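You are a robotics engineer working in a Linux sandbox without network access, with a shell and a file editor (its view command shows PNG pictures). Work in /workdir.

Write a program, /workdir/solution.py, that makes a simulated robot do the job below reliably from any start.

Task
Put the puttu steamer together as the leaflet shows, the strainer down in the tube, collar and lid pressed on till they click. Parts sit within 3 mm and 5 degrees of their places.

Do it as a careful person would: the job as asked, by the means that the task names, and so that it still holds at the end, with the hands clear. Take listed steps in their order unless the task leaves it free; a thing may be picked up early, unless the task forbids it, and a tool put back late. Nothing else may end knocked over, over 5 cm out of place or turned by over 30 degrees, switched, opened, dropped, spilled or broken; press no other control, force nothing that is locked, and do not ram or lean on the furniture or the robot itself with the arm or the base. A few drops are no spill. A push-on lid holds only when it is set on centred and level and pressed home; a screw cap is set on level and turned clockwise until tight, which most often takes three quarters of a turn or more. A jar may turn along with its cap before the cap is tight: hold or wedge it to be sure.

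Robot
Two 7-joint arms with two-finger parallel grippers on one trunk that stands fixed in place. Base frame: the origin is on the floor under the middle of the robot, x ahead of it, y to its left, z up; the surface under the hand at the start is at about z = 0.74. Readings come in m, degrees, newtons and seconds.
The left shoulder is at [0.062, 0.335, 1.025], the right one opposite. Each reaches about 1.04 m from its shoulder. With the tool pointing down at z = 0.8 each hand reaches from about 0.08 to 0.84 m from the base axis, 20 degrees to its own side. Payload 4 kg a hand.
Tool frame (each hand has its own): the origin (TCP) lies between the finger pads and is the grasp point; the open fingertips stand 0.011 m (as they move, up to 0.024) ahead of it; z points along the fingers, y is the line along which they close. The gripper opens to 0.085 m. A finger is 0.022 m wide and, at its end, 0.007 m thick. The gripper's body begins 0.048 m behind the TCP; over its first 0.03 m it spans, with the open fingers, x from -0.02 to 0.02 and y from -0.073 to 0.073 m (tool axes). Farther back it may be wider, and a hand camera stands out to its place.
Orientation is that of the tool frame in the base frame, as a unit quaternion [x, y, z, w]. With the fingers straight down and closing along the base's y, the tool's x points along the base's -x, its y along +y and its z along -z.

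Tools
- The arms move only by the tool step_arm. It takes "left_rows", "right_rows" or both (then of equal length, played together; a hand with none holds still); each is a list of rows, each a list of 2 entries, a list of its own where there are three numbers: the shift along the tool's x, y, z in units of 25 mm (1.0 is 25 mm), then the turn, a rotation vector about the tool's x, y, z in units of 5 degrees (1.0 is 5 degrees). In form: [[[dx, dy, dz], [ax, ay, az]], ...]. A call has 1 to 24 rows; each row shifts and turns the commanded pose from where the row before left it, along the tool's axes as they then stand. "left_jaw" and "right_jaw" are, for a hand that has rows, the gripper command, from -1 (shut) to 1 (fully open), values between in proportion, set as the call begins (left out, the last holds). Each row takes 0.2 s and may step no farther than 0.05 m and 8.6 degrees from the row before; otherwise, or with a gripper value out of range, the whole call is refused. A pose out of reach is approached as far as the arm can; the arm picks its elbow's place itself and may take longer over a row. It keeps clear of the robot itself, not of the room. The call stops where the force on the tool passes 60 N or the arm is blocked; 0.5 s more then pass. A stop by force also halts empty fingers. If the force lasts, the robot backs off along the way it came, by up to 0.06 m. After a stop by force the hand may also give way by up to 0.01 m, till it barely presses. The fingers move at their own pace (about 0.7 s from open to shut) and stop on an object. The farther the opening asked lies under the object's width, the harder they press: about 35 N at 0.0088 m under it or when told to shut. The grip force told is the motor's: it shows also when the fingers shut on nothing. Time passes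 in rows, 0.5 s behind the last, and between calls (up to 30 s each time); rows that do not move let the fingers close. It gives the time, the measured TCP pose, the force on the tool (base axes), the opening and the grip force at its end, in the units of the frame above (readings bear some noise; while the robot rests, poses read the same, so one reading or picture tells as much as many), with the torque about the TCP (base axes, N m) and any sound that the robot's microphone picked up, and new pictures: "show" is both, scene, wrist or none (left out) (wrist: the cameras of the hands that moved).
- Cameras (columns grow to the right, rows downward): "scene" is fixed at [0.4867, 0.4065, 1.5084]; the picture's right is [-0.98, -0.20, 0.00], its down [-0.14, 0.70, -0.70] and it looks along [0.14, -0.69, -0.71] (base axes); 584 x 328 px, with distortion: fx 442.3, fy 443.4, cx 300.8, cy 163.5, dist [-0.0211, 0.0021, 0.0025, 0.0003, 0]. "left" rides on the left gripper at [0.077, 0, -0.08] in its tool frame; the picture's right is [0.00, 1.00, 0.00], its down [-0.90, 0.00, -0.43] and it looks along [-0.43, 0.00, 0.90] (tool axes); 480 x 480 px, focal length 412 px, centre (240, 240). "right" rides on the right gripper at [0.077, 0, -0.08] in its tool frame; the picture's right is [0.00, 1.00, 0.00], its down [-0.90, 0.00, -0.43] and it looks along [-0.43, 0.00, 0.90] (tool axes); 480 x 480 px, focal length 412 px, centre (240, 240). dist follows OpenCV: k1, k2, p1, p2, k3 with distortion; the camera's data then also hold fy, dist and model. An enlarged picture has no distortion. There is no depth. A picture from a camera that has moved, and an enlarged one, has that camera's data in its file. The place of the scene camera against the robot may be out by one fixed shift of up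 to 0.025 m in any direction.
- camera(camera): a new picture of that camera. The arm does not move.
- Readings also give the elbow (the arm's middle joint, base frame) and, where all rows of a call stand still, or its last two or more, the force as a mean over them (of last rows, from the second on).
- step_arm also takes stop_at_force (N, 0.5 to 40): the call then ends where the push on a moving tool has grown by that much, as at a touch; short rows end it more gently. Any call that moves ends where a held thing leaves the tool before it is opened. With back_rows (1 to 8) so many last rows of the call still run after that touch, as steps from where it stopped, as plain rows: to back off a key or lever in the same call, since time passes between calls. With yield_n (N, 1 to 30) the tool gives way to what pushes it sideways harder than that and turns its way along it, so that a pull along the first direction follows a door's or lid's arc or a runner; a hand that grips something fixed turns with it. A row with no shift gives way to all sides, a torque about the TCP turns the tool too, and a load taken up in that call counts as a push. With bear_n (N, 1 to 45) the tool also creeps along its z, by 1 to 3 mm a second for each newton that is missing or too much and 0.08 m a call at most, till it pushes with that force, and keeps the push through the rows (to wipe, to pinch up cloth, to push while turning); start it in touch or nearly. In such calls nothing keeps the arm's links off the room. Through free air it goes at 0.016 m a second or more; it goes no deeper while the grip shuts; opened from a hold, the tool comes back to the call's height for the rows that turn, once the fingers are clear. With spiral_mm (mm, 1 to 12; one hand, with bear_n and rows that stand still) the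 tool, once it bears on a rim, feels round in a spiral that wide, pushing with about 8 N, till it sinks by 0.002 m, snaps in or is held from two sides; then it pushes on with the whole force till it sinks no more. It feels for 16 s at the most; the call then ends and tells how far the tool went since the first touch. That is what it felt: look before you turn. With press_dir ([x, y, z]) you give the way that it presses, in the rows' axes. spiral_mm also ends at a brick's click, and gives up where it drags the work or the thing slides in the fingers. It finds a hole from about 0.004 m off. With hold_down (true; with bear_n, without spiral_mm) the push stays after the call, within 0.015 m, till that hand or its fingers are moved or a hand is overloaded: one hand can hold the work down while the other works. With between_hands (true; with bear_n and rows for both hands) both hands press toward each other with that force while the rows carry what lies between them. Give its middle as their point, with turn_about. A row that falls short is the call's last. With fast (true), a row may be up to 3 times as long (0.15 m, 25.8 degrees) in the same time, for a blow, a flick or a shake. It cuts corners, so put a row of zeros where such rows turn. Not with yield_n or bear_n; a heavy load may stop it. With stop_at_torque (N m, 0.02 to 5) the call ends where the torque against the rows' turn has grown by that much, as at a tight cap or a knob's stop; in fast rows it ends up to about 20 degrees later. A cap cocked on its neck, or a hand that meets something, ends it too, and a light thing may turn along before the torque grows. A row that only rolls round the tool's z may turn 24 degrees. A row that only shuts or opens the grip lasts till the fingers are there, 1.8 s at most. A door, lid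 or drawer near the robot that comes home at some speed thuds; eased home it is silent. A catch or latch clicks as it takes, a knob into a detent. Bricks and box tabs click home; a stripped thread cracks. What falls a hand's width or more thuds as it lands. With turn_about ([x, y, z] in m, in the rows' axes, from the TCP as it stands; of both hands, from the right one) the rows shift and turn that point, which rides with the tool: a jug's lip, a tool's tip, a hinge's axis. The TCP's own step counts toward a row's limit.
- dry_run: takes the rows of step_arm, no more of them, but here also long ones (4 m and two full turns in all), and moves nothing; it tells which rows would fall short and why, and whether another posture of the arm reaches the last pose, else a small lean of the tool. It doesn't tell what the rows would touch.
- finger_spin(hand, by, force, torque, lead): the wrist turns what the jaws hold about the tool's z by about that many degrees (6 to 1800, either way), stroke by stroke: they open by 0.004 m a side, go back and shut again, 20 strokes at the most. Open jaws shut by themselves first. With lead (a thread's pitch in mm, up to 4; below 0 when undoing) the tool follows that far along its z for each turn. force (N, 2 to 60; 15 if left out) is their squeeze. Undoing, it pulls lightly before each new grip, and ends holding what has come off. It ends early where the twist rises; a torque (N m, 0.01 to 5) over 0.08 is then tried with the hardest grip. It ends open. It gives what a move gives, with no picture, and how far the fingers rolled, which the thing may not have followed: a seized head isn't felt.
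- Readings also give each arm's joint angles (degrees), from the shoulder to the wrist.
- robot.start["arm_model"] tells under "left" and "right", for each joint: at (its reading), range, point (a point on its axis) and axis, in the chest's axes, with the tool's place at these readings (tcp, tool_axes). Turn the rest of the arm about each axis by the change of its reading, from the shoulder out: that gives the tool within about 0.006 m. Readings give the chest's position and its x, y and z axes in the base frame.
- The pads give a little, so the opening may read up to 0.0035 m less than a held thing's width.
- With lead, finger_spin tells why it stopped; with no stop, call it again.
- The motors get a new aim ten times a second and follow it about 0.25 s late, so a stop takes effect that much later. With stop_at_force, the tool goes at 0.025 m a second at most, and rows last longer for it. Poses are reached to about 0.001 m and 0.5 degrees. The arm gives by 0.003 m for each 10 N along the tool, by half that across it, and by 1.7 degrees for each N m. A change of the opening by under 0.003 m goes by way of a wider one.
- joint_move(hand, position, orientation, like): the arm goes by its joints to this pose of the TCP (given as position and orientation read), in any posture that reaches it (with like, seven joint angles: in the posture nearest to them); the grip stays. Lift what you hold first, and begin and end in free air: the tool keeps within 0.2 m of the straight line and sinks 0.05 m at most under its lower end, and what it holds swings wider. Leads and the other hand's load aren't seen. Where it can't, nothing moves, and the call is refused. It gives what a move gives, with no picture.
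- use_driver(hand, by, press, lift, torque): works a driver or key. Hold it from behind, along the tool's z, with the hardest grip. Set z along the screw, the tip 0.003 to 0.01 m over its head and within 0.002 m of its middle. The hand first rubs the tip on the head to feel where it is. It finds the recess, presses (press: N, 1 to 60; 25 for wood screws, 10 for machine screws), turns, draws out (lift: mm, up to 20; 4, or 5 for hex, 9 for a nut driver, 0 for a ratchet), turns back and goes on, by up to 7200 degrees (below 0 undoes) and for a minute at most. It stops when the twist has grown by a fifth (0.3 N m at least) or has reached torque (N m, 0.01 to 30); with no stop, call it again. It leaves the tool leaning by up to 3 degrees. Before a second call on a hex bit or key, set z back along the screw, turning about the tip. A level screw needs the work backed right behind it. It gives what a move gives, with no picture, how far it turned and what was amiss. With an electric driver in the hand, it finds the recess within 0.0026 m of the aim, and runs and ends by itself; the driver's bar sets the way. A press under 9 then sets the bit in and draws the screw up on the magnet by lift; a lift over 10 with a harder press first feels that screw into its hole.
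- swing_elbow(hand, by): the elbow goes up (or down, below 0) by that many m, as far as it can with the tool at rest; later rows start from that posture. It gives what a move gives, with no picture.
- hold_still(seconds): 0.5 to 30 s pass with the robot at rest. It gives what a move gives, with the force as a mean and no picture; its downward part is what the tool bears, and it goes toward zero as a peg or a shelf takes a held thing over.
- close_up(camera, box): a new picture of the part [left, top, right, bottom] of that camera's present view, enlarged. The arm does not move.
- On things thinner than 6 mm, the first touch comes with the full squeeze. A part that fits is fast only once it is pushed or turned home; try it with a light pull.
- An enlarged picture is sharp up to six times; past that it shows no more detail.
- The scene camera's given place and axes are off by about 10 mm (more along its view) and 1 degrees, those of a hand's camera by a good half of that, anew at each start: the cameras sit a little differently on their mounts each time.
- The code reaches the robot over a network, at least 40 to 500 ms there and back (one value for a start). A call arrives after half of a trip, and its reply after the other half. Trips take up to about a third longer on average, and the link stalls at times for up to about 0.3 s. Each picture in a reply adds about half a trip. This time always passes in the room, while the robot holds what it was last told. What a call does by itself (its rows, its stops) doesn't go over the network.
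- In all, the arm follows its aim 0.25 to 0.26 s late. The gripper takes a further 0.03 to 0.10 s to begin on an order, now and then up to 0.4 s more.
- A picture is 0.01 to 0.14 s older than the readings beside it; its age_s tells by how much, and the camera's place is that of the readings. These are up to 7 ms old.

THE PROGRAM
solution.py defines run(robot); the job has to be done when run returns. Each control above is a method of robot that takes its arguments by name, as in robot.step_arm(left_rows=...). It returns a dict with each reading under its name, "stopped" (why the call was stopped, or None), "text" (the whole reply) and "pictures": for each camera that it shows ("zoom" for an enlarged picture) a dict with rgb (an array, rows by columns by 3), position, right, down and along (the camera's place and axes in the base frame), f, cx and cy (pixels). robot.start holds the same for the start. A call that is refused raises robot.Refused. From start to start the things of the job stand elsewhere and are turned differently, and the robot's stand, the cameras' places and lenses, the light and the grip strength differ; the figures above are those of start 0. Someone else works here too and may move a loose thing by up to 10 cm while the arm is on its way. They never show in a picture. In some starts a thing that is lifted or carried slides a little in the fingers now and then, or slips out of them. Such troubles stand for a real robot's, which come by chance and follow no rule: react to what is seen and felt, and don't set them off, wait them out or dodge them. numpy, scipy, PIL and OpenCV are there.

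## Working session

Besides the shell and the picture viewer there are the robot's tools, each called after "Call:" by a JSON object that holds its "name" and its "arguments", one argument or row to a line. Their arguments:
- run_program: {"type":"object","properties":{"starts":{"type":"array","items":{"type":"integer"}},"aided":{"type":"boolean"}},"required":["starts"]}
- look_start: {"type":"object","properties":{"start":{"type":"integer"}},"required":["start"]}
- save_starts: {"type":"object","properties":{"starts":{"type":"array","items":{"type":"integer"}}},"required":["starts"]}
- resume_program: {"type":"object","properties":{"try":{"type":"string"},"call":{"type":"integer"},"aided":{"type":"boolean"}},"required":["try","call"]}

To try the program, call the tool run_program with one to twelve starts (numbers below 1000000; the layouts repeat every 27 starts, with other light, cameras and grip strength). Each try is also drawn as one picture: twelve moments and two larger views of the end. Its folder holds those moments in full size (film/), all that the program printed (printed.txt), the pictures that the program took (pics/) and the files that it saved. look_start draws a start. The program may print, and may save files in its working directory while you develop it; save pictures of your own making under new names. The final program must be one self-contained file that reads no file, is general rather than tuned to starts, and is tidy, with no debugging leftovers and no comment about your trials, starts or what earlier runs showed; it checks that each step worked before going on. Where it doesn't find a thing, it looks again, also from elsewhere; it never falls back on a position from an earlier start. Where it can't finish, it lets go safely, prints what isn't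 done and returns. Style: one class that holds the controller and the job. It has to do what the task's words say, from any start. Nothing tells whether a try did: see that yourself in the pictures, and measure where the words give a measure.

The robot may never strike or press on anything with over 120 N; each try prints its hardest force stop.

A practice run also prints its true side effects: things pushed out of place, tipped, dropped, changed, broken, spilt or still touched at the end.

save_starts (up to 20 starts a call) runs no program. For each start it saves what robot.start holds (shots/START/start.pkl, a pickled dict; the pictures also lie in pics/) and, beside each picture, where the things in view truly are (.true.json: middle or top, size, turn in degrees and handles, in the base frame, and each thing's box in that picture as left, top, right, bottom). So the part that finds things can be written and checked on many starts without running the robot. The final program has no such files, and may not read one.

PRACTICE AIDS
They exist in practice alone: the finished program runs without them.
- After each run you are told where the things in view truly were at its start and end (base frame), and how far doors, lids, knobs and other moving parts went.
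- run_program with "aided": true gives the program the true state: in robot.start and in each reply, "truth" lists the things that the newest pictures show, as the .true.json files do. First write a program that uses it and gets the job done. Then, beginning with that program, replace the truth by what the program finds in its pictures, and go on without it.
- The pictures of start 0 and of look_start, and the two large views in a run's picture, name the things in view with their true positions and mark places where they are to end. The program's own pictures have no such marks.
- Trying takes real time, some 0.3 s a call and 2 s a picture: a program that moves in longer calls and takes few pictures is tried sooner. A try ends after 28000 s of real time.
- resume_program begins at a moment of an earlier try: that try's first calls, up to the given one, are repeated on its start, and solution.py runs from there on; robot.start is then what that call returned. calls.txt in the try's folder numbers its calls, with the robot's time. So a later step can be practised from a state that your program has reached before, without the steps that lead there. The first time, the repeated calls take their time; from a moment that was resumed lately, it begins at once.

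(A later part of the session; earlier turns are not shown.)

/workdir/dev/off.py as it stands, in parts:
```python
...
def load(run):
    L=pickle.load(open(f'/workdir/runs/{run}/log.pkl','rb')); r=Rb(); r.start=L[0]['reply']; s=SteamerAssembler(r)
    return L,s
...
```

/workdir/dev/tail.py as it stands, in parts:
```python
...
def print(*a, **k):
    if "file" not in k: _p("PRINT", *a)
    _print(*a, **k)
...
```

```bash
cd /workdir; sed -n 820,1210p core.py
```

```text
    def clear_view(self, name):
        return self.blank_things(self.look(), name, self.level_of(name) + height_of(name))

    def put_at(self, name, place):
        """Notes the part's place; what is already put together moves as one."""
        stack = ["pot"] + self.done
        for other in stack if name in stack else [name]:
            self.places[other] = np.r_[place[:2], self.level_of(other)]

    def locate(self, name):
        """Updates the part's place from the present picture; returns how far it was off, or infinity if it is not seen."""
        guess = self.places[name]
        seen = sightings(self.clear_view(name), name, self.level_of(name), guess, 0.13)
        seen = [f for f in seen if np.linalg.norm((f["pose"][0] - guess)[:2]) < 0.003] or seen
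        if not seen:
            return np.inf
        found = seen[0]
        if name not in ["pot"] + self.done:
            stayed = np.linalg.norm((found["pose"][0] - guess)[:2]) < 0.006
            self.sighted[name] = (self.sighted.get(name, []) if stayed else []) + [found]
            self.calibrate()
            found = fit(found["view"], name, found["pose"])
        self.put_at(name, found["pose"][0])
        return np.linalg.norm((self.places[name] - guess)[:2])

    def look_around(self, name):
        """Goes from lookout to lookout and yields the pictures so far."""
        hanging = np.linalg.norm(self.in_hand[0]) if self.held else 0
        lowest = max(foot[2] + height_of(other) for other, foot in self.places.items() if other != self.held) + hanging + 0.06
        views = []
        for (x, y, z), heading, lean in LOOKOUTS + MORE_LOOKOUTS:
            goal = (np.array([x, y, max(z, lowest)]), hand_axes(heading, lean))
            if self.route(goal, FULL_OPENING):
                self.travel(goal, None if self.held else FULL_OPENING)
                views.append(self.clear_view(name))
                yield views

    def search_steamer(self, name):
        """Looks for the steamer, by that part of it, till two lookouts agree on its place."""
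        for views in self.look_around(name):
            group = self.best_group(views, name)
            if len(group) > 1:
                self.put_at(name, np.mean([f["pose"][0] for f in group], 0))
                self.handle = self.find_handle(views)
                return
        raise Setback(f"the {name} was not found")

    def state_on_counter(self, views, name):
        """The part's state (middle, yaw, tilt); the whole counter is combed unless it is seen to stand."""
        group = self.best_group(views, name)
        places = np.reshape([f["pose"][0][:2] for f in group], (-1, 2))
        if (cdist(places, places) < 0.008).sum() <= len(places):
            places = np.array(list(product(np.arange(0.28, 0.84, 0.01), np.arange(self.wall, 0.25, 0.01))))
        states = [(x, y, self.counter + height, yaw, np.radians(tilt)) for tilt, height in [(0, height_of(name) / 2)] + PARTS[name]["rests"]
                  for yaw in np.radians(range(0, 360 if tilt % 180 else 1, 12)) for x, y in places]
        state, merit = best_state([without_strangers(view) for view in views], name, np.array(states))
        if merit < 0.27:
            raise Setback(f"the {name} was not found")
        return state

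    def find_clutter(self, views):
        """Thin upright cylinders over all else on the counter: the space that stands out in nearly all views.

        From above, a wide thing seems as high as it is wide; so that it doesn't bar the hand, it counts as low.
        """
        xs, ys, zs = np.arange(0.3, 0.95, 0.01), np.arange(self.wall + 0.02, 0.3, 0.01), np.arange(0.005, 0.1, 0.01)
        points = np.stack(np.meshgrid(xs, ys, self.counter + zs, indexing="ij"), 3)
        seen, filled = 0, 0
        for view in views:
            pixels, rays = project(view, points), points - view["place"]
            ground = view["place"] + rays * (self.counter - view["place"][2]) / rays[..., 2:]
            free = sample(view["free"], pixels) * (ground[..., 1] > self.wall) * (ground[..., 0] > 0.3)
            seen, filled = seen + free, filled + free * sample(stands_out(view), pixels)
        solid = (filled > 1) & (filled >= 0.75 * seen)
        heights = (solid * (np.cumsum(~solid, 2) < 4) * (zs + 0.005)).max(2)
        inward = cv2.distanceTransform((heights > 0).astype(np.uint8), cv2.DIST_C, 3)
        heights = np.where(cv2.dilate(inward, np.ones((9, 9))) > 3, np.minimum(heights, 0.015 * inward.clip(max=3)), heights)
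        return [(xs[i], ys[j], 0.001, self.counter, self.counter + heights[i, j] - 0.004) for i, j in np.argwhere(heights)]

    def search_counter(self, name):
        """Looks for the part from all lookouts and maps what stands round it; returns its state."""
        self.go_to_middle()
        views = [self.blank_things(view, name, self.counter) for view in max(self.look_around(name), key=len, default=[])]
        state = self.state_on_counter(views, name)
        for view in views:
            blank_part(view, name, pose_of(name, state))
        self.clutter = self.find_clutter(views)
        return state

    def held_pose(self):
        position, axes = self.hand()
        return position + axes @ self.in_hand[0], axes @ self.in_hand[1]

    def hold_at(self, pose):
        self.in_hand = seen_from(self.hand(), pose)

    def check_hold(self):
        """Measures anew how the held part sits in the fingers; rings within its outline mimic a lower part, so higher fits win."""
        view, (foot, axes) = self.look(), self.held_pose()
        grip, hinge = foot + axes[:, 2] * (PARTS[self.held]["tips"] + 0.005), self.hand()[1][:, 1]
        fits = []
        for slide, swing in product((0, 0.006, -0.006, 0.012), (0, -0.1, 0.1)):
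            guess = grip + turn(hinge * swing) @ (foot - grip) - slide * UP, turn(hinge * swing) @ axes
            fits.append(fit(view, self.held, guess, rise=0.005, tilt=0.05))
            if fits[0]["merits"][0] > 0.7 and abs(fits[0]["pose"][0][2] - foot[2]) < 0.002:
                break
        fits = [f for f in fits if f["merits"][0] > 0.55]
        if fits:
            self.hold_at(max(fits, key=lambda f: f["merits"].sum() + 25 * min(f["pose"][0][2] - foot[2], 0))["pose"])

    def inspect(self, name):
        """How far the part's top is from its place on the steamer, and its tilt; None if it is not seen there."""
        if name == "strainer":
            self.locate("tube")
        view, seat, mouth = self.look(), self.seat_of(name), self.mouth_of(name)
        if name == "strainer":
            fits = [fit(view, name, (seat, LEVEL), rise=1e-4, tilt=0.05)]
            fits = [f for f in fits if f["merits"][1] > 0.55]
        else:
            guesses = [seat] + [place for level, within in ((seat[2], 0.12), (mouth[2], 0.03))
                                for place in ring_places(view, name, level, seat, within, 2)]
            fits = [fit(view, name, (guess, LEVEL), off=0.006, rise=0.005, tilt=0.1) for guess in guesses]
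            fits = [f for f in fits if f["merits"][0] > 0.55 and f["merits"][1] > 0.4]
        if not fits:
            return None
        foot, axes = max(fits, key=lambda f: f["merits"].sum())["pose"]
        self.places[name] = foot + (axes[:, 2] - UP) * height_of(name)
        if name != "strainer" and foot[2] < seat[2] + 0.005 and tilt_of(axes) < 4:
            self.put_at("pot", foot)
        return self.places[name] - self.seat_of(name), 0 if name == "strainer" else tilt_of(axes)

    # ---- the job ----

    def hand_pose_for(self, foot, heading=None):
        """The hand's pose that has the held part upright with its foot there."""
        axes, axis = self.hand()[1], self.held_pose()[1][:, 2]
        axes = turn(np.cross(axis, UP)) @ axes
        if heading is not None:
            axes = turn(np.radians(heading - heading_of(axes)) * UP) @ axes
        return foot - axes @ self.in_hand[0], axes

    def reach_for(self, name, axes, back):
        """Brings the open fingers round the part, looking on the way; returns whether it stayed where it was."""
        part = PARTS[name]
        near = 0.008 + (height_of(name) - part["tips"]) * back[2] + 0.6 * part["width"] * np.hypot(*back[:2])
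        self.travel(grasp_pose(name, self.places[name] + 0.085 * back, axes), part["opening"])
        off = self.locate(name)
        if off == np.inf:
            del self.places[name]
            return False
        for out in (near + 0.004, near, near):
            goal = grasp_pose(name, self.places[name] + out * back, axes)
            if off < 0.008 and abs((goal[0] - self.hand()[0]) @ axes[:, 1]) + 0.2 * np.linalg.norm(goal[0] - self.hand()[0]) > 0.002:
                self.move(goal)
                off = self.locate(name)
        if off > 0.008:
            return False
        touched = self.move(grasp_pose(name, self.places[name], axes), step=0.004, stop_at_force=4)
        if touched or 0.005 < self.locate(name) < np.inf:
            self.shift(0.05 * back)
            return False
        return True

    def grip(self, name, pose, width, tolerance=0.004):
        """Shuts the fingers on the part, which has that pose and width; returns whether they hold it."""
        opening = self.now["right_width"]
        self.set_fingers(0)
        if abs(self.now["right_width"] - width) > tolerance:
            self.set_fingers(opening)
            return False
        self.held, self.grip_width = name, self.now["right_width"]
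        self.hold_at(pose)
        if name in self.sighted:
            self.sighted_before.append(self.sighted.pop(name))
        return True

    def stand_up(self, name, state):
        """Takes the fallen part from the counter and puts it down upright."""
        width, clutter = PARTS[name]["across"][0], self.clutter
        opening = min(width + 0.024, FULL_OPENING)
        for _ in range(3):
            grasp, back = self.plan_lift(name, pose_of(name, state), opening)
            self.clutter = clutter + [(x, y, 0, self.counter, z) for x, y, z, _ in part_balls(name, pose_of(name, state))]
            self.travel((grasp[0] + 0.085 * back, grasp[1]), opening)
            self.clutter = clutter
            closer, merit = best_state([self.blank_things(self.look(), name, self.counter + 0.04)], name, state[None])
            off, state = closer[:3] - state[:3], closer
            if merit < 0.18 or np.linalg.norm(off) < 0.006:
                break
        if merit < 0.18:
            raise Setback(f"the {name} does not lie where it was seen")
        touched = self.move(*[(grasp[0] + off + out * back, grasp[1]) for out in (0.06, 0)], step=0.005, stop_at_force=3)
        gripped = not touched and self.grip(name, pose_of(name, state), width, tolerance=0.7 * width)
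        self.shift(0.07 * back, step=0.01)
        if not gripped:
            raise Setback(f"the fallen {name} could not be gripped")
        self.put_down()

    def take(self, name):
        """Picks the part up from the counter; returns the heading for setting it in."""
        for _ in range(6):
            if name not in self.places:
                state = self.search_counter(name)
                if state[4]:
                    self.stand_up(name, state)
                    continue
                self.put_at(name, state)
            axes, back, set_heading = self.plan(name)
            if self.reach_for(name, axes, back):
                gripped = self.grip(name, (self.places[name], LEVEL), PARTS[name]["width"])
                self.shift(0.05 * back, step=0.015)
                if gripped:
                    self.check_hold()
                    return set_heading
        raise Setback(f"the {name} could not be taken")

    def find_mouth(self, name, heading):
        """Carries the part to where the camera sees the mouth that it goes into, and measures both."""
        base = PARTS[name]["on"]
        for _ in range(4):
            axes = self.hand_pose_for(0, heading)[1]
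            self.travel(self.hand_pose_for(self.stand_off(name, axes), heading))
            self.check_hold()
            off = self.locate(base)
            if off < 0.015:
                return
            if off == np.inf:
                self.search_steamer(base)
        raise Setback(f"the {base} is not to be seen")

    def centre_over(self, point):
        """Brings the held part's foot over the point; corrections are halved, as part of each miss is chance."""
        self.move(self.hand_pose_for(point + 0.015 * UP), step=0.02)
        self.check_hold()
        for share in (0.7, 0.5, 0.5):
            foot = self.held_pose()[0]
            self.move(self.hand_pose_for(np.r_[(foot + share * (point - foot))[:2], point[2] + 0.004]), step=0.01)
            self.check_hold()
            if np.linalg.norm((self.held_pose()[0] - point)[:2]) < 0.001:
                break

    def lower_in(self, name):
        """Lowers the held part and, once it has entered, pushes it on; returns how far short of its seat it ends."""
        mouth, seat, clicks = self.mouth_of(name), self.seat_of(name), PARTS[name]["clicks"]
        touched = self.shift((seat[2] - 0.008 - self.held_pose()[0][2]) * UP, step=0.003, stop_at_force=3)
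        self.check_hold()
        level = self.held_pose()[0][2]
        if not touched:
            return np.inf
        if level < mouth[2] - 0.0025 and (self.clicks < 1 if clicks else level > seat[2] + 0.003):
            self.shift(-0.024 * UP, step=0.0011, stop_at_force=14 if clicks else 9)
            self.check_hold()
        return self.held_pose()[0][2] - seat[2]

    def set_in(self, name, heading):
        """Brings the held part onto its seat; where it catches on the rim, it tries again, later a little to the side."""
        self.clicks = 0
        for side in [0, 0] + [0.0016 * turn(angle * UP)[0] for angle in np.radians([0, 180, 60, 240, 120, 300])]:
            self.find_mouth(name, heading)
            mouth = self.mouth_of(name)
            self.centre_over(mouth + side)
            if -0.004 < self.lower_in(name) < 0.007:
                self.let_go(room=min(0.012, 0.4 * self.grip_width))
                return
            self.shift((mouth[2] + 0.015 - self.held_pose()[0][2]) * UP, step=0.01)
        raise Setback(f"the {name} does not go in")

    def let_go(self, room=0.012):
        """Opens the fingers by that much and lifts them off the part."""
        top, self.held = part_balls(self.held, self.held_pose())[:, 2].max(), None
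        self.set_fingers(self.grip_width + room)
        self.shift((max(top - self.hand()[0][2], 0) + 0.045) * UP, step=0.015)

    def put_down(self):
        """Stands what the hand holds on the counter; what it can't turn upright it lays down handier for the next go."""
        if not self.held:
            return
        name, standing = self.held, self.plan_landing(upright=True)
        landing = standing or self.plan_landing(upright=False)
        if landing is None:
            raise Setback(f"there is no room to put the {name} down")
        self.travel((landing[0] + 0.04 * UP, landing[1]))
        self.move((landing[0] - 0.004 * UP, landing[1]), step=0.003, stop_at_force=2)
        self.places.pop(name, None)
        if standing:
            self.put_at(name, self.held_pose()[0])
        self.let_go(room=0.03)

    def hover(self, name, foot):
        """Brings the open fingers above the part whose foot is there, on the steamer; returns the hand's axes."""
        def above(axes):
            return grasp_pose(name, foot + 0.06 * UP, axes)
        axes = hand_axes(self.best_heading(10, lambda axes: [above(axes)])[1], 10)
        self.travel(above(axes), PARTS[name]["opening"])
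        return axes

    def grip_on_steamer(self, name):
        foot = self.places[name]
        touched = self.move(grasp_pose(name, foot, self.hover(name, foot)), step=0.004, stop_at_force=4)
        if touched or not self.grip(name, (foot, LEVEL), PARTS[name]["width"]):
            self.shift(0.05 * UP, step=0.015)
            raise Setback(f"the {name} could not be gripped on the steamer")

    def press_on(self, name, force):
        """Presses on the part's top with the fingertips."""
        top, span = self.seat_of(name) + height_of(name) * UP, PARTS[name]["span"]
        axes = hand_axes(self.best_heading(5, lambda axes: [touch_pose(top + 0.035 * UP, axes, span)])[1], 5)
        self.travel(touch_pose(top + 0.035 * UP, axes, span), span)
        if self.move(touch_pose(top - 0.006 * UP, axes, span), step=0.003, stop_at_force=3):
            self.shift(-0.026 * UP, step=0.0012, stop_at_force=force)
        self.shift(0.045 * UP, step=0.015)
        self.hover(name, self.seat_of(name))

    def holds_fast(self, name):
        """Tries the part with a light pull: if it is fast, the weight of what carries it comes on the hand."""
        unloaded = self.upward_force()
        self.grip_on_steamer(name)
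        self.clicks = 0
        self.shift(0.004 * UP, step=0.001, look=False)
        weight = unloaded - self.upward_force()
        self.shift(-0.009 * UP, step=0.001, stop_at_force=2)
        self.let_go()
        return weight > 1.2

    def make_fast(self, name):
        """Checks that the part sits in its place and has clicked if it should; presses on it till it has."""
        clicks = PARTS[name]["clicks"]
        for presses, force in enumerate([20, 26, 32, 0] if clicks else [8, 0]):
            seen = self.inspect(name)
            if seen is None:
                raise Setback(f"the {name} is not seen on the steamer")
            aside, above, tilt = np.linalg.norm(seen[0][:2]), seen[0][2], seen[1]
            if aside < 0.006 and above < 0.003 and tilt < 4:
                if not clicks or self.clicks > 0 or presses and self.holds_fast(name):
                    return
            if not force or aside > 0.008:
                break
            self.press_on(name, force)
        if not (clicks and self.holds_fast(name)):
            self.grip_on_steamer(name)
            self.shift((self.mouth_of(name)[2] + 0.02 - self.places[name][2]) * UP, step=0.005)
        raise Setback(f"the {name} is not home")

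    def is_on_steamer(self, name):
        """After a setback, frees the hand and tells whether the part has ended up on the steamer."""
        if self.held:
            self.put_down()
            return False
        self.hover(name, self.seat_of(name))
        if self.inspect(name):
            return True
        self.places.pop(name, None)
        return False

    def put_in_place(self, name):
        for attempt in range(ATTEMPTS):
            try:
                if attempt == 0 or not self.is_on_steamer(name):
                    self.set_in(name, self.take(name))
                self.make_fast(name)
                self.done.append(name)
                self.clutter = []
                self.put_at(name, self.places["tube" if name == "strainer" else name])
                return
            except Setback as setback:
                print(setback)
        raise Setback(f"giving up on the {name}")

    def withdraw(self):
        if self.places:
            self.travel((MIDDLE + (-0.04, 0, 0.03), hand_axes(0, 15)))

    def assemble(self):
        try:
            self.get_ready()
            self.survey()
            for name in STEPS:
                self.put_in_place(name)
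        except Setback as setback:
            print(setback)
        for last_step in (self.put_down, self.withdraw):
            try:
                last_step()
            except Setback as setback:
                print(setback)
        if self.done != STEPS:
            print("not done:", ", ".join(STEPS[len(self.done):]))


def run(robot):
    SteamerAssembler(robot).assemble()
```

```bash
cd /workdir; cat dev/tail.py; cat dev/sum.py; cat dev/seg.sh; cat dev/ed.py; ls runs | tail -20
```

```text
# ======== development logging (not part of the final program) ========
import pickle as _pickle, time as _time, traceback as _tb, functools as _ft
_LOG, _TRUE, _OUT = [], {}, open("dev.txt", "w")
_KEYS = {"steamer pot": "pot", "steamer tube": "tube", "strainer": "strainer", "rubber collar": "collar", "steamer lid": "lid"}
np.set_printoptions(precision=1, suppress=True, linewidth=200)
def _p(*a):
    print(*a, file=_OUT, flush=True)
def _truth(r):
    for t in r.get("truth") or []:
        for k, n in _KEYS.items():
            if t["name"].endswith(k): _TRUE[n] = dict(t, t=r.get("t"))
def _cmp(name, pose):
    t = _TRUE.get(name)
    s = f"foot {pose[0] * 1000} tilt {tilt_of(pose[1]):.1f}"
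    if not t: return s
    c = np.array(t["centre"], float)
    if name == "pot": c -= Rotation.from_euler("z", t["yaw"], degrees=True).apply([0.018, 0.0385, 0])
    return s + f" | err {(pose[0] + pose[1][:, 2] * height_of(name) / 2 - c) * 1000} tt {t['tilt']}"
_STD = ("t", "stopped", "text", "pictures", "truth", "chest position", "chest axes", "right joints allow a turn about the tool's z of", "left joints allow a turn about the tool's z of")
class _Spy:
    def __init__(s, robot): s._r = robot; s.start = robot.start; s.Refused = robot.Refused; s.n = 0; _truth(robot.start); _LOG.append(dict(tag="start", reply=dict(robot.start), truth=dict(_TRUE), pic=robot.start["pictures"].get("right")))
    def __getattr__(s, name):
        def f(**k):
            r = getattr(s._r, name)(**k); s.n += 1; _truth(r)
            _LOG.append(dict(tag=f"{name[:4]}", args=k, reply=dict(r), truth=dict(_TRUE), pic=next(iter(r["pictures"].values()), None)))
            kk = " ".join(f"{a.replace('right_', '').replace('stop_at_force', 'saf')}={len(b) if a.endswith('rows') else np.round(b, 2).tolist() if isinstance(b, (list, float)) else b}" for a, b in k.items() if a not in ("hand", "show", "like", "orientation"))
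            extra = [l[:150] for l in r["text"].split("\n") if l and not l.startswith(("left_", "right_", "t:", "chest", "truth", "right joints allow", "left joints allow", "stops so far", "stopped"))]
            if "right_position" in r:
                st = r["stopped"] or ""
                st = "touch" + st[14:17] if "changed by as much" in st else st[:170]
                _p(f"[{s.n}] t={r['t']} {name.replace('step_arm', '')} {kk} p={np.array(r['right_position']) * 1000} F={np.array(r['right_force'])} w={r['right_width'] * 1000:.1f}", "STOP " + st if st else "", *extra)
            return r
        return f
def _wrap(name, after):
    if not hasattr(SteamerAssembler, name): return
    g = getattr(SteamerAssembler, name)
    def h(self, *a, **k):
        t0 = _time.process_time(); r = g(self, *a, **k)
        _p("    ", name, after(self, r, *a), f"({_time.process_time() - t0:.1f}s)" if _time.process_time() - t0 > 1 else ""); return r
    setattr(SteamerAssembler, name, h)
_last = {}
_fit0 = fit
def fit(*a, **k):
    r = _fit0(*a, **k); _last[r["name"]] = r; return r
_wrap("survey", lambda s, r: f"mount {s.mount_error[:3] * 1000} {np.degrees(s.mount_error[3:]).round(2).tolist()} counter {s.counter:.4f} wall {s.wall:.3f} handle {np.degrees(np.arctan2(s.handle[1], s.handle[0])):.0f}\n" + "\n".join(f"        {n} " + _cmp(n, (p, LEVEL)) for n, p in s.places.items()))
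_wrap("plan", lambda s, r, n, *a: f"{n} heading {heading_of(r[0]):.0f} lean {180 - tilt_of(r[0]):.0f} slant {np.degrees(np.arccos(r[1][2])):.0f} set {r[2]:.0f}")
_wrap("locate", lambda s, r, n, *a: f"{n} None" if r == np.inf else f"{n} off {r * 1000:.1f} " + _cmp(n, (s.places[n], LEVEL)))
_m = lambda n: f" m {(_last[n]['merits'] * 100).astype(int)} sh {(_last[n]['shown'] * 100).astype(int)}"
_wrap("check_hold", lambda s, r, *a: f"{s.in_hand[0] * 1000} " + _cmp(s.held, s.held_pose()) + _m(s.held))
_wrap("travel", lambda s, r, *a: f"q={np.round(s.now['right_joint angles'])} elbow y {s.now['right_elbow'][1]}")
_wrap("inspect", lambda s, r, n: f"{n} " + ("None" if r is None else f"d={r[0] * 1000} tilt {r[1]:.1f} " + _cmp(n, (s.places[n], LEVEL))) + f" clicks {s.clicks}" + _m(n))
_wrap("lower_in", lambda s, r, n: f"{n} short {r * 1000:.1f}")
_wrap("press_on", lambda s, r, n, f: f"{n} force {f}")
_wrap("holds_fast", lambda s, r, n: f"{n} {r}")
_wrap("upward_force", lambda s, r: f"{r}")
_wrap("route", lambda s, r, *a: "None" if r is None else " ".join(str(np.round(w[0] * 1000).astype(int)) for w in r))
_wrap("search_steamer", lambda s, r, n: f"{n} " + _cmp(n, (s.places[n], LEVEL)))
_wrap("search_counter", lambda s, r, n: f"{n} yaw {np.degrees(r[3]):.0f} clutter {len(s.clutter)} " + _cmp(n, pose_of(n, r)))
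_hl = lambda a: f"heading {heading_of(a):.0f} lean {np.degrees(np.arctan2(a[2, 0], -a[2, 2])):.0f}"
_wrap("plan_lift", lambda s, r, n, *a: f"{n} {r[0][0] * 1000} {_hl(r[0][1])} back {r[1]}")
_wrap("plan_landing", lambda s, r, *a: "None" if r is None else f"{r[0] * 1000} {_hl(r[1])} tilt {tilt_of(r[1] @ s.in_hand[1]):.0f}")
_bs0 = best_state
def best_state(*a):
    r = _bs0(*a); _p("     best_state", a[1], len(a[0]), len(a[2]), r[0][:3] * 1000, np.degrees(r[0][3:]), f"{r[1]:.2f}"); return r
_print = print
def print(*a, **k):
    if "file" not in k: _p("PRINT", *a)
    _print(*a, **k)
_self = []
_wrap("get_ready", lambda s, r: _self.append(s))
#EXTRA#
_run0 = run
def run(robot):
    try:
        _run0(_Spy(robot))
    except Exception:
        _p(_tb.format_exc()); print(_tb.format_exc()[-200:])

    finally:
        _p("END", {n: (t["centre"], t["tilt"]) for n, t in _TRUE.items()})
        _pickle.dump(_LOG, open("log.pkl", "wb"))
import sys,glob,re,ast,numpy as np
# one line per run: outcome from truth + notable events
for d in sorted(glob.glob(f'/workdir/runs/{sys.argv[1]}_start*'),key=lambda x:int(x.split('start')[1])):
    try: T=open(d+'/dev.txt').read().split('\n')
    except FileNotFoundError: continue
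    ev=[]; n=0
    for l in T:
        m=re.match(r'\[(\d+)\]',l)
        if m: n=m.group(1)
        if 'heard:' in l: ev.append(f"{n}:{l.split('heard: ')[1]}")
        if l.startswith('PRINT'): ev.append(f"{n}:!{l[6:60]}")
        if 'Error' in l: ev.append(l[:60])
        w=l.split()
        if w[:1]==['plan']: ev.append('|'+w[1][:3].upper()+f"{w[3]}/{w[5]}")
        if w[:1]==['locate'] and (w[2]=='None' or float(w[3])>3): ev.append(f"{n}:loc-{w[1][:3]}-{w[2] if w[2]=='None' else w[3]}")
        if w[:1]==['lower_in']: ev.append(f"in{w[3]}")
        if w[:1]==['press_on']: ev.append(f"press{w[3]}")
        if w[:1]==['holds_fast']: ev.append(f"pull{w[2]}")
        if w[:1]==['inspect'] and w[2]=='None': ev.append(f"{n}:unseen")
        if w[:1]==['search_steamer']: ev.append(f"{n}:search")
        if w[:1]==['DROP']: ev.append(f"{n}:DROP")
        if w[:1]==['search_counter']: ev.append(f"{n}:comb(t{w[w.index('tilt')+1]})")
        if w[:1]==['plan_lift']: ev.append(f"lift{w[w.index('heading')+1]}/{w[w.index('lean')+1]}")
        if w[:1]==['plan_landing']: ev.append("landNone" if w[1]=='None' else f"land{w[w.index('heading')+1]}/{w[w.index('lean')+1]}t{w[w.index('tilt')+1]}")
        if 'saf=9' in l: ev.append('push')
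        if w[:1]==['is_home'] and w[2]=='False': ev.append(f"{n}:nothome(c{w[4]})")
    e=[l for l in T if l.startswith('END')]; ok='?'
    if e:
        E=ast.literal_eval(e[0][4:]); Z=dict(collar=.850,tube=.922,strainer=.927,lid=1.005)
        ok='OK ' if all(k in E and abs(E[k][0][2]-z)<.0021 and E[k][1]<3 and np.hypot(*np.subtract(E[k][0][:2],E['collar'][0][:2]))<.0031 for k,z in Z.items()) else 'BAD'
    print(d.split('start')[1],ok,' '.join(ev))
#!/bin/bash
# seg.sh run from to : log lines of calls from..to
awk -v a=$2 -v b=$3 '/^\[/{n=substr($1,2)+0} n>=a&&n<=b' /workdir/runs/$1/dev.txt | sed 's/check_hold/hold/; s/  */ /g; s/\[ /[/g; s/ \]/]/g; s/rows=/r/' | cut -c1-${4:-150}
class Ed:
    def __init__(s,f='/workdir/core.py'): s.f=f; s.s=open(f).read()
    def rep(s,a,b,n=1):
        assert s.s.count(a)==n,(a,s.s.count(a)); s.s=s.s.replace(a,b)
    def between(s,a,b,new):
        i=s.s.index(a); j=s.s.index(b,i); s.s=s.s[:i]+new+s.s[j:]
    def save(s): open(s.f,'w').write(s.s)
020_start16
020_start17
020_start19
020_start20
021_start21
021_start24
021_start25
021_start26
022_start30
022_start31
022_start32
022_start33
022_start34
022_start35
022_start36
022_start37
022_start38
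022_start39
022_start40
022_start43
```

```bash
cd /workdir; python3 dev/sum.py 022; python3 dev/sum.py 021; ls runs/022_start37; cat runs/022_start37/printed.txt
```

```text
30 OK  |COL0/10 23:snap in-0.6 |TUB0/10 in0.1 |STR0/10 in-1.4 |LID0/10 58:pop 59:snap, snap in-0.7
31 OK  |COL0/10 15:loc-col-None |COL0/10 16:loc-col-None 27:comb(t0.0) |COL0/10 38:snap in-1.2 |TUB0/15 in-0.1 |STR0/10 in0.8 |LID0/10 74:pop 75:snap in-0.7 76:snap
32 OK  |COL75/10 22:snap in-1.0 |TUB15/15 push in0.2 |STR0/10 in-1.7 |LID0/10 55:!the lid slipped out of the fingers 56:unseen 67:comb(t0.0) |LID0/10 69:loc-lid-80.2 |LID15/10 79:snap in-0.6
33 OK  |COL0/10 22:snap in-0.9 |TUB0/10 in0.1 |STR0/10 in1.0 |LID0/10 57:pop 58:snap, snap in-0.5
34 OK  |COL0/10 24:snap in-0.4 |TUB0/10 in-0.1 |STR0/10 44:!the strainer slipped out of the fingers 45:unseen 56:comb(t99.0) lift53/-36 land-15/60t4 |STR0/10 70:!the strainer slipped out of the fingers 71:unseen 82:comb(t99.0) lift-83/-40 land-15/60t2 87:!the arm fell short land-15/60t2 |STR0/10 92:loc-str-3.6 102:pop in-0.3 103:snap |LID-30/15 114:snap in-0.4
35 OK  |COL30/10 26:snap in-0.8 |TUB0/10 in-0.0 |STR0/10 in-0.1 |LID0/10 62:pop 63:snap, snap in-0.7
36 OK  |COL-120/10 23:snap in-0.0 |TUB0/10 push in0.4 |STR0/10 in-0.9 |LID0/10 61:pop 62:snap, snap in-0.3
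37 OK  |COL0/10 23:snap in-0.7 |TUB0/10 in-0.0 |STR0/10 in-0.9 |LID0/10 59:pop 60:snap in-0.3 64:pop 65:pop 66:snap press20 pullTrue
38 BAD |COL-75/10 15:loc-col-None |COL-75/10 16:loc-col-73.5 |COL-135/15 26:snap in-0.7 |TUB0/10 push in0.3 |STR0/10 in2.4 |LID0/10 61:thud 61:!the lid slipped out of the fingers 62:thud 62:unseen 73:!the lid was not found 74:unseen 85:!the lid was not found 86:unseen 97:!the lid was not found 98:unseen 109:!the lid was not found 110:unseen 121:!the lid was not found 122:unseen 133:!the lid was not found 134:unseen 145:!the lid was not found 146:unseen 157:!the lid was not found 158:unseen 169:!the lid was not found 169:!giving up on the lid 170:!not done: lid
39 OK  |COL-90/10 15:loc-col-None |COL-90/10 16:loc-col-91.1 |COL0/10 25:snap in0.8 |TUB0/10 in-1.5 |STR0/10 in-0.3 |LID0/10 65:pop 66:snap, snap in-1.2
40 OK  |COL-60/10 17:snap in-0.9 |TUB0/10 in0.2 |STR0/10 in-1.6 |LID0/10 56:pop 57:snap in-0.8 58:snap
43 OK  |COL-60/10 18:snap in-0.8 |TUB0/10 in-0.1 |STR0/10 in-1.4 |LID0/10 56:pop 57:snap, snap in-0.1
21 BAD |COL0/10 in5.5 29:snap press20 |TUB0/10 37:!the tube slipped out of the fingers 38:unseen 49:comb(t90.0) lift-139/0 landNone land15/0t90 69:comb(t90.0) lift16/-30 74:!the tube slipped out of the fingers 75:unseen 86:comb(t90.0) lift13/-30 land-60/60t1 92:!the tube slipped out of the fingers 93:unseen 104:comb(t90.0) 104:!there is no safe way to take the tube 105:unseen 116:comb(t90.0) 116:!there is no safe way to take the tube 117:unseen 128:comb(t90.0) 128:!there is no safe way to take the tube 129:unseen 140:comb(t90.0) 140:!there is no safe way to take the tube 141:unseen 152:comb(t90.0) 152:!there is no safe way to take the tube 153:unseen 164:comb(t90.0) 164:!there is no safe way to take the tube 165:unseen 176:comb(t90.0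) 176:!there is no safe way to take the tube 176:!giving up on the tube 177:!not done: tube, strainer, lid
24 BAD |COL-45/10 23:snap in-0.8 |TUB0/10 31:DROP 34:!the tube slipped out of the fingers 35:unseen 46:comb(t90.0) lift85/10 47:!the tube does not lie where it was seen 48:unseen 59:comb(t90.0) 59:!there is no safe way to take the tube 60:unseen 71:comb(t90.0) 71:!there is no safe way to take the tube 72:unseen 83:comb(t90.0) 83:!there is no safe way to take the tube 84:unseen 95:comb(t90.0) 95:!there is no safe way to take the tube 96:unseen 107:comb(t90.0) 107:!there is no safe way to take the tube 108:unseen 119:comb(t90.0) 119:!there is no safe way to take the tube 120:unseen 131:comb(t90.0) 131:!there is no safe way to take the tube 132:unseen 143:comb(t90.0) 143:!there is no safe way to take the tube 143:!giving up on the tube 144:!not done: tube, strainer, lid
25 OK  |COL0/10 18:!the collar slipped out of the fingers 19:unseen 30:comb(t0.0) |COL0/10 40:snap in0.9 |TUB0/10 48:DROP 51:!the tube slipped out of the fingers 52:unseen 63:comb(t90.0) lift5/10 landNone land75/5t95 83:comb(t90.0) lift74/-30 land-30/60t0 |TUB0/10 in0.3 |STR0/10 112:DROP 115:!the strainer slipped out of the fingers 116:unseen 127:comb(t99.0) lift10/10 landNone land0/10t99 147:comb(t99.0) lift1/55 land0/-45t2 |STR-45/10 in-0.9 |LID0/10 176:thud 176:!the lid slipped out of the fingers 177:unseen 188:comb(t180.0) lift-120/-25 landNone land-75/20t135 209:comb(t133.0) lift-77/-45 210:!the lid does not lie where it was seen 211:unseen 222:comb(t133.0) lift-76/-45 land0/55t33 228:!the arm fell short land0/55t33 |LID0/10 233:loc-lid-12.5 |LID0/10 242:pop 243:snap, snap in0.6
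26 BAD |COL-45/10 22:snap in-0.3 |TUB0/10 30:DROP 33:!the tube slipped out of the fingers 34:unseen 45:comb(t90.0) lift-3/5 46:!the tube does not lie where it was seen 47:unseen 58:comb(t90.0) lift-3/45 land30/-45t0 |TUB15/10 push in-0.2 |STR0/10 86:DROP 89:!the strainer slipped out of the fingers 90:unseen 101:comb(t99.0) lift49/5 landNone land75/5t99 121:comb(t99.0) lift80/-40 land-15/60t1 |STR0/10 in-1.1 |LID0/10 149:DROP 150:thud 152:!the lid slipped out of the fingers 153:unseen 164:comb(t133.0) 164:!there is no safe way to take the lid 165:unseen 176:comb(t133.0) 176:!there is no safe way to take the lid 177:unseen 188:comb(t133.0) 188:!there is no safe way to take the lid 189:unseen 200:comb(t133.0) lift78/15 204:!the fallen lid could not be gripped 205:unseen 216:comb(t133.0) 216:!there is no safe way to take the lid 217:unseen 228:comb(t133.0) 228:!there is no safe way to take the lid 229:unseen 240:comb(t133.0) lift79/20 landNone land0/25t128 261:comb(t133.0) lift-17/-35 land-15/60t38 |LID0/10 271:loc-lid-14.1 |LID0/10 277:loc-tub-17.1 281:pop 282:snap, snap in1.7 288:!the lid is not home land0/10t0 289:!the arm was stopped in row 15 (right hand): the force  land0/10t0 290:!the arm was stopped in row 6 (right hand): the force o 290:!giving up on the lid land0/10t0 291:!the arm was stopped in row 6 (right hand): the force o 292:!not done: lid
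calls.txt
dev.txt
film
film.png
log.pkl
pics
printed.txt
solution.py
```

```bash
cd /workdir; dev/seg.sh 022_start37 52 80 220; cat runs/022_start37/calls.txt | tail -30
```

```text
[52] t=180.0 r4 p=[427.9 -257.7 817.] F=[1. 0.4 0.4] w=50.3 
 locate lid off 0.1 foot [431.2 -259.2 739.3] tilt 0.0 | err [-0.8 -0.2 -0.2] tt 0 
[53] t=183.1 r9 saf=4 p=[430.4 -259. 789.3] F=[-0.6 0.3 0.6] w=50.3 
 locate lid off 0.3 foot [430.9 -259.1 739.3] tilt 0.0 | err [-1.1 -0.1 -0.2] tt 0 
[54] t=185.6 r3 jaw=-1.0 p=[430.4 -259. 789.4] F=[-0.3 -0.2 -0.6] w=22.9 
[55] t=187.5 r6 p=[429.5 -258.7 839.8] F=[0. -0.9 -0.9] w=22.9 
 hold [-7.5 0.2 48.3] foot [430.1 -259.4 789.1] tilt 1.7 | err [-1.5 -0.3 -1.5] tt 0 m [88 50] sh [53 57] 
 route [429 -259 1108] [478 -226 1108] [527 -194 1108] [527 -194 1108] 
[56] t=191.4 r14 p=[528.5 -191.8 1110.7] F=[-0.4 -0.2 0.] w=22.9 
 travel q=[52. 23. 57. 75. -22. 84. 18.] elbow y -0.1974 
 hold [-7.3 0.2 48.] foot [527.8 -192.2 1060.8] tilt 0.1 | err [-1.3 -1.2 -0.7] tt 2 m [93 50] sh [53 57] 
 locate tube off 0.1 foot [585. -176.6 843.8] tilt 0.0 | err [-1. -0.6 -0.7] tt 0 
[57] t=193.8 r6 p=[585.2 -178.1 1062.3] F=[0. -0.3 0.2] w=22.9 
 hold [-7.4 0.2 48.1] foot [584.1 -178.7 1012.2] tilt 0.0 | err [-0.9 -0.7 -1.3] tt 2 m [93 52] sh [54 57] 
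[58] t=195.3 r3 p=[586.1 -176.7 1053.6] F=[-0.2 1. -0.9] w=22.9 
 hold [-7.5 0.2 48.2] foot [585. -177.5 1003.1] tilt 0.0 | err [-2. -0.5 -1.4] tt 2 m [94 50] sh [54 57] 
[59] t=197.8 r11 saf=3 p=[586.6 -176.3 1036.5] F=[-0.9 -0.2 0.4] w=22.9 STOP touch 8 heard: pop
 hold [-7.6 0.1 48.3] foot [585.4 -176.9 986.1] tilt 0.2 | err [-1.5 -1. -1.4] tt 2 m [93 48] sh [54 57] 
[60] t=201.0 r24 saf=14 p=[585.1 -176.3 1034.9] F=[-0.5 0.5 -0.3] w=22.9 STOP touch 11 heard: snap
 hold [-6.9 0.2 48.2] foot [585.2 -176.8 984.5] tilt 1.6 | err [-1.3 -0.9 -1.] tt 0 m [94 51] sh [54 57] 
 lower_in lid short -0.3 
[61] t=202.7 r3 jaw=-0.25 p=[585.3 -176.2 1034.9] F=[0.4 -0.6 0.] w=32.6 
[62] t=204.5 r5 p=[586.8 -175.7 1079.5] F=[-0.3 -0.7 0.2] w=32.6 
 inspect lid d=[-0.8 -0.1 -0.8] tilt 1.2 foot [583.7 -176.9 984.1] tilt 0.0 | err [-1.3 -0.9 -1.4] tt 0 clicks 0 m [89 90] sh [80 100] 
 route [586 -176 1084] [584 -177 1084] [582 -177 1084] [582 -177 1084] 
[63] t=207.0 r6 jaw=-1.0 p=[582.5 -177.8 1085.8] F=[1.8 -0.2 -0.6] w=0.0 
 travel q=[42. 34. 52. 63. -28. 90. 19.] elbow y -0.176 
[64] t=210.8 r16 saf=3 p=[584.3 -176.5 1048.8] F=[-0.3 -0.7 1.1] w=0.0 STOP touch 15 heard: pop
[65] t=214.3 r24 saf=20 p=[584.1 -176.4 1048.8] F=[-0.4 -0.7 1.3] w=0.0 STOP touch 13 heard: pop
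[66] t=216.3 r5 p=[584.4 -176.7 1093.5] F=[-0.1 0.3 -0.7] w=0.0 heard: snap
 route [584 -177 1093] [583 -177 1093] [582 -178 1093] [582 -178 1093] 
[67] t=218.4 r6 jaw=0.18 p=[582. -176.8 1094.7] F=[0.6 -0.6 0.1] w=49.6 
 travel q=[45. 30. 52. 68. -26. 83. 19.] elbow y -0.1848 
 press_on lid force 20 
 inspect lid d=[-0.6 0.1 -0.5] tilt 0.9 foot [584.2 -176.7 984.3] tilt 0.0 | err [-0.8 -0.7 -1.2] tt 0 clicks -1 m [49 -32] sh [100 100] 
[68] t=222.1 hold_still seconds=2.5 p=[582.1 -176.8 1094.7] F=[-0.4 -0.7 -0.5] w=49.6 
 upward_force -0.21 
 route [582 -177 1093] [582 -177 1093] [582 -177 1093] [582 -177 1093] 
[69] t=224.0 r6 jaw=0.18 p=[581.8 -177.1 1094.1] F=[-0.5 0.4 0.3] w=49.6 
 travel q=[45. 30. 52. 68. -26. 83. 18.] elbow y -0.1834 
[70] t=228.3 r17 saf=4 p=[581.3 -176.7 1034.2] F=[0.5 -0.3 -0.5] w=49.6 
[71] t=230.3 r3 jaw=-1.0 p=[581.4 -176.8 1034.5] F=[0.1 -0.3 0.6] w=22.7 
[72] t=232.0 r5 p=[581.7 -177.6 1038.] F=[0.4 0. -1.2] w=22.7 
[73] t=235.3 hold_still seconds=2.5 p=[581.8 -177.5 1037.9] F=[0. 0.8 -2.4] w=22.7 
 upward_force -2.02 
[74] t=237.5 r11 saf=2 p=[582.2 -177.1 1034.8] F=[-0.2 0. 0.3] w=22.7 STOP touch 8 
[75] t=239.3 r3 jaw=-0.18 p=[581.4 -176.6 1034.6] F=[0. 0.3 0.4] w=35.8 
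[76] t=241.0 r5 p=[581.5 -176.8 1080.2] F=[0.5 0.1 0.2] w=35.8 
 holds_fast lid True 
 route [581 -177 1130] [520 -214 1130] [460 -250 1130] [460 -250 1130] 
[77] t=243.8 r9 p=[460.5 -249.5 1130.5] F=[-0.3 0. -0.1] w=35.8 
 travel q=[71. 2. 60. 92. 1. 72. -12.] elbow y -0.3169 
END {'pot': ([0.625, -0.197, 0.795], 0), 'tube': ([0.586, -0.176, 0.922], 0), 'strainer': ([0.586, -0.176, 0.927], 0), 'collar': ([0.586, -0.176, 0.85], 0), 'lid': ([0.586, -0.176, 1.005], 0)}
48 167.2 s step_arm
49 169.3 s step_arm
50 171.1 s step_arm
51 177.9 s step_arm
52 180.0 s step_arm
53 183.1 s step_arm
54 185.6 s step_arm
55 187.5 s step_arm
56 191.4 s step_arm
57 193.8 s step_arm
58 195.3 s step_arm
59 197.8 s step_arm
60 201.0 s step_arm
61 202.7 s step_arm
62 204.5 s step_arm
63 207.0 s step_arm
64 210.8 s step_arm
65 214.3 s step_arm
66 216.3 s step_arm
67 218.4 s step_arm
68 222.1 s hold_still
69 224.0 s step_arm
70 228.3 s step_arm
71 230.3 s step_arm
72 232.0 s step_arm
73 235.3 s hold_still
74 237.5 s step_arm
75 239.3 s step_arm
76 241.0 s step_arm
77 243.8 s step_arm
```

```bash
cd /workdir; python3 - <<'E'
import pickle
L=pickle.load(open('runs/022_start37/log.pkl','rb'))
for i in (23,59,60,64,65,66):
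    r=L[i]['reply']
    print(i,'\n'.join(l[:400] for l in r['text'].split('\n') if not l.startswith(('left','chest','truth'))))
    print()
print([t for t in L[66]['reply'].get('truth',[])][:3])
print(L[-1]['truth'])
E
cat mkx.sh; cat dev/exp6.py; ls dev
```

```text
23 t: 96.9
right_position: [0.5843, -0.1766, 0.8661]
right_orientation: [0.985, 0.14, 0.101, -0.011]
right_force: [-0.6, 0.8, -1.0]
right_moment: [0.03, -0.01, 0.02]
right_width: 0.0777
right_finger_force: 29.1
right_joint angles: [41.7, 39.5, 40.5, 95.7, -36.3, 45.6, 29.8]
right_elbow: [0.268, -0.1542, 1.3456]
right joints allow a turn about the tool's z of: [230.0, -220.0]
heard: snap
stopped in row 8 (right hand): the force on the tool changed by as much as was asked; the commanded pose now lies on the row's line, as far along as the tool got

59 t: 197.8
right_position: [0.5866, -0.1763, 1.0365]
right_orientation: [0.987, 0.141, 0.071, -0.011]
right_force: [-0.9, -0.2, 0.4]
right_moment: [0.03, -0.01, -0.01]
right_width: 0.0229
right_finger_force: 29.5
right_joint angles: [45.3, 33.5, 53.1, 73.9, -29.5, 77.4, 21.9]
right_elbow: [0.2345, -0.1669, 1.3722]
right joints allow a turn about the tool's z of: [220.0, -170.0]
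heard: pop
stopped in row 8 (right hand): the force on the tool changed by as much as was asked; the commanded pose now lies on the row's line, as far along as the tool got

60 t: 201.0
right_position: [0.5851, -0.1763, 1.0349]
right_orientation: [0.987, 0.141, 0.073, -0.011]
right_force: [-0.5, 0.5, -0.3]
right_moment: [-0.03, 0.06, 0.01]
right_width: 0.0229
right_finger_force: 30.4
right_joint angles: [45.5, 33.1, 52.9, 74.8, -29.3, 76.5, 21.8]
right_elbow: [0.2269, -0.1665, 1.373]
right joints allow a turn about the tool's z of: [220.0, -170.0]
heard: snap
stopped in row 11 (right hand): the force on the tool changed by as much as was asked; the commanded pose now lies on the row's line, as far along as the tool got

64 t: 210.8
right_position: [0.5843, -0.1765, 1.0488]
right_orientation: [0.989, 0.141, 0.041, -0.007]
right_force: [-0.3, -0.7, 1.1]
right_moment: [-0.03, -0.03, -0.01]
right_width: 0.0
right_finger_force: 24.3
right_joint angles: [42.9, 35.1, 52.0, 67.9, -28.7, 84.4, 20.3]
right_elbow: [0.2443, -0.1691, 1.3648]
right joints allow a turn about the tool's z of: [210.0, -170.0]
heard: pop
stopped in row 15 (right hand): the force on the tool changed by as much as was asked; the commanded pose now lies on the row's line, as far along as the tool got

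65 t: 214.3
right_position: [0.5841, -0.1764, 1.0488]
right_orientation: [0.989, 0.141, 0.041, -0.007]
right_force: [-0.4, -0.7, 1.3]
right_moment: [-0.01, 0.04, -0.01]
right_width: 0.0
right_finger_force: 24.4
right_joint angles: [42.8, 35.0, 51.6, 67.9, -28.4, 84.2, 20.1]
right_elbow: [0.2453, -0.1702, 1.3682]
right joints allow a turn about the tool's z of: [220.0, -170.0]
heard: pop
stopped in row 13 (right hand): the force on the tool changed by as much as was asked; the commanded pose now lies on the row's line, as far along as the tool got

66 t: 216.3
right_position: [0.5844, -0.1767, 1.0935]
right_orientation: [0.989, 0.141, 0.042, -0.007]
right_force: [-0.1, 0.3, -0.7]
right_mean force: [0.02, -0.36, 0.29]
right_moment: [-0.04, 0.01, 0.02]
right_width: 0.0
right_finger_force: 24.1
right_joint angles: [40.7, 34.0, 51.1, 60.1, -27.6, 91.6, 18.1]
right_elbow: [0.2466, -0.1793, 1.3715]
right joints allow a turn about the tool's z of: [210.0, -170.0]
heard: snap

[{'name': 'round-bellied steamer pot', 'centre': [0.625, -0.197, 0.795], 'size': [0.186, 0.227, 0.11], 'yaw': -92.0, 'tilt': 0, 'foot_top_z': [0.74, 0.85]}, {'name': 'steamer tube', 'centre': [0.585, -0.176, 0.922], 'size': [0.058, 0.058, 0.155], 'yaw': 145.0, 'tilt': 0, 'foot_top_z': [0.844, 0.999]}, {'name': 'long-stemmed strainer', 'centre': [0.585, -0.175, 0.927], 'size': [0.05, 0.05, 0.122], 'yaw': -4.0, 'tilt': 0, 'foot_top_z': [0.866, 0.988]}]
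{'pot': {'name': 'round-bellied steamer pot', 'centre': [0.625, -0.197, 0.795], 'size': [0.186, 0.227, 0.11], 'yaw': -92.0, 'tilt': 0, 'foot_top_z': [0.74, 0.85], 't': 243.8}, 'tube': {'name': 'steamer tube', 'centre': [0.586, -0.176, 0.922], 'size': [0.058, 0.058, 0.155], 'yaw': 145.0, 'tilt': 0, 'foot_top_z': [0.844, 0.999], 't': 243.8}, 'strainer': {'name': 'long-stemmed strainer', 'centre': [0.586, -0.176, 0.927], 'size': [0.05, 0.05, 0.122], 'yaw': -4.0, 'tilt': 0, 'foot_top_z': [0.866, 0.988], 't': 243.8}, 'collar': {'name': 'red rubber collar', 'centre': [0.586, -0.176, 0.85], 'size': [0.078, 0.078, 0.024], 'yaw': 148.0, 'tilt': 0, 'foot_top_z': [0.838, 0.862], 't': 243.8}, 'lid': {'name': 'black-knobbed steamer lid', 'centre': [0.586, -0.176, 1.005], 'size': [0.066, 0.066, 0.039], 'yaw': 37.0, 'tilt': 0, 'foot_top_z': [0.985, 1.024], 't': 243.8}}
#!/bin/bash
cd /workdir; python3 - "$1" <<'EOT'
import sys
open('solution.py','w').write(open('core.py').read()+open('dev/tail.py').read().replace('#EXTRA#',open(sys.argv[1]).read()))
EOT
python3 -m py_compile solution.py
_fm0 = SteamerAssembler.find_mouth
_dropped = []
def _fm(s, name, heading):
    rng = np.random.default_rng(int(s.robot.start["right_joint angles"][0] * 1e4) % 99991 + int(abs(s.mount_error[0]) * 1e7))
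    if name in WHICH and name not in _dropped:
        _dropped.append(name)
        h, tilt = dict(lid=(0.16, 70), collar=(0.05, 100), strainer=(0.05, 18), tube=(0.04, 26))[name]
        foot = s.places[name] + h * UP
        foot[:2] += 0.25 * (np.array([0.48, -0.28]) - foot[:2])
        for _ in range(25):
            p, a = s.hand_pose_for(foot)
            d = rng.uniform(0, 6.28)
            goal = (p, turn(np.radians(tilt) * np.array([np.cos(d), np.sin(d), 0])) @ a)
            if s.ease([goal]) > 8 and s.clearance(goal, hand_balls(0.085), s.obstacles(without=name)) > 0.005 and s.route(goal, 0.085): break
        else: return _fm0(s, name, heading)
        s.travel(goal)
        _p("DROP", name)
        s.set_fingers(0.085); held = s.held; s.held = None; s.shift(0.06 * UP); s.held = held; s.set_fingers(0)
    return _fm0(s, name, heading)
SteamerAssembler.find_mouth = _fm
WHICH = STEPS
base.py
core_014.py
core_017.py
core_019a.py
ed.py
exp1.py
exp2.py
exp3.py
exp4.py
exp5.py
exp6.py
falls.py
handle.py
kin.py
lying.py
meas.py
mont.py
motion.py
off.py
ov.txt
ov0.png
ov1.png
ov2.png
overview.py
seg.sh
show.py
side.py
slides.py
sum.py
t1.py
t10.py
t11.py
t12.py
t13.py
t14.py
t15.py
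t16.py
t17.py
t18.py
t19.py
t2.py
t20.py
t21.py
t22.py
t23.py
t24.py
t25.py
t26.py
t27.py
t28.py
t29.py
t3.py
t30.py
t4.py
t5.py
t6.py
t7.py
t8.py
t9.py
tab.py
tail.py
tr.py
v.png
vis.py
```

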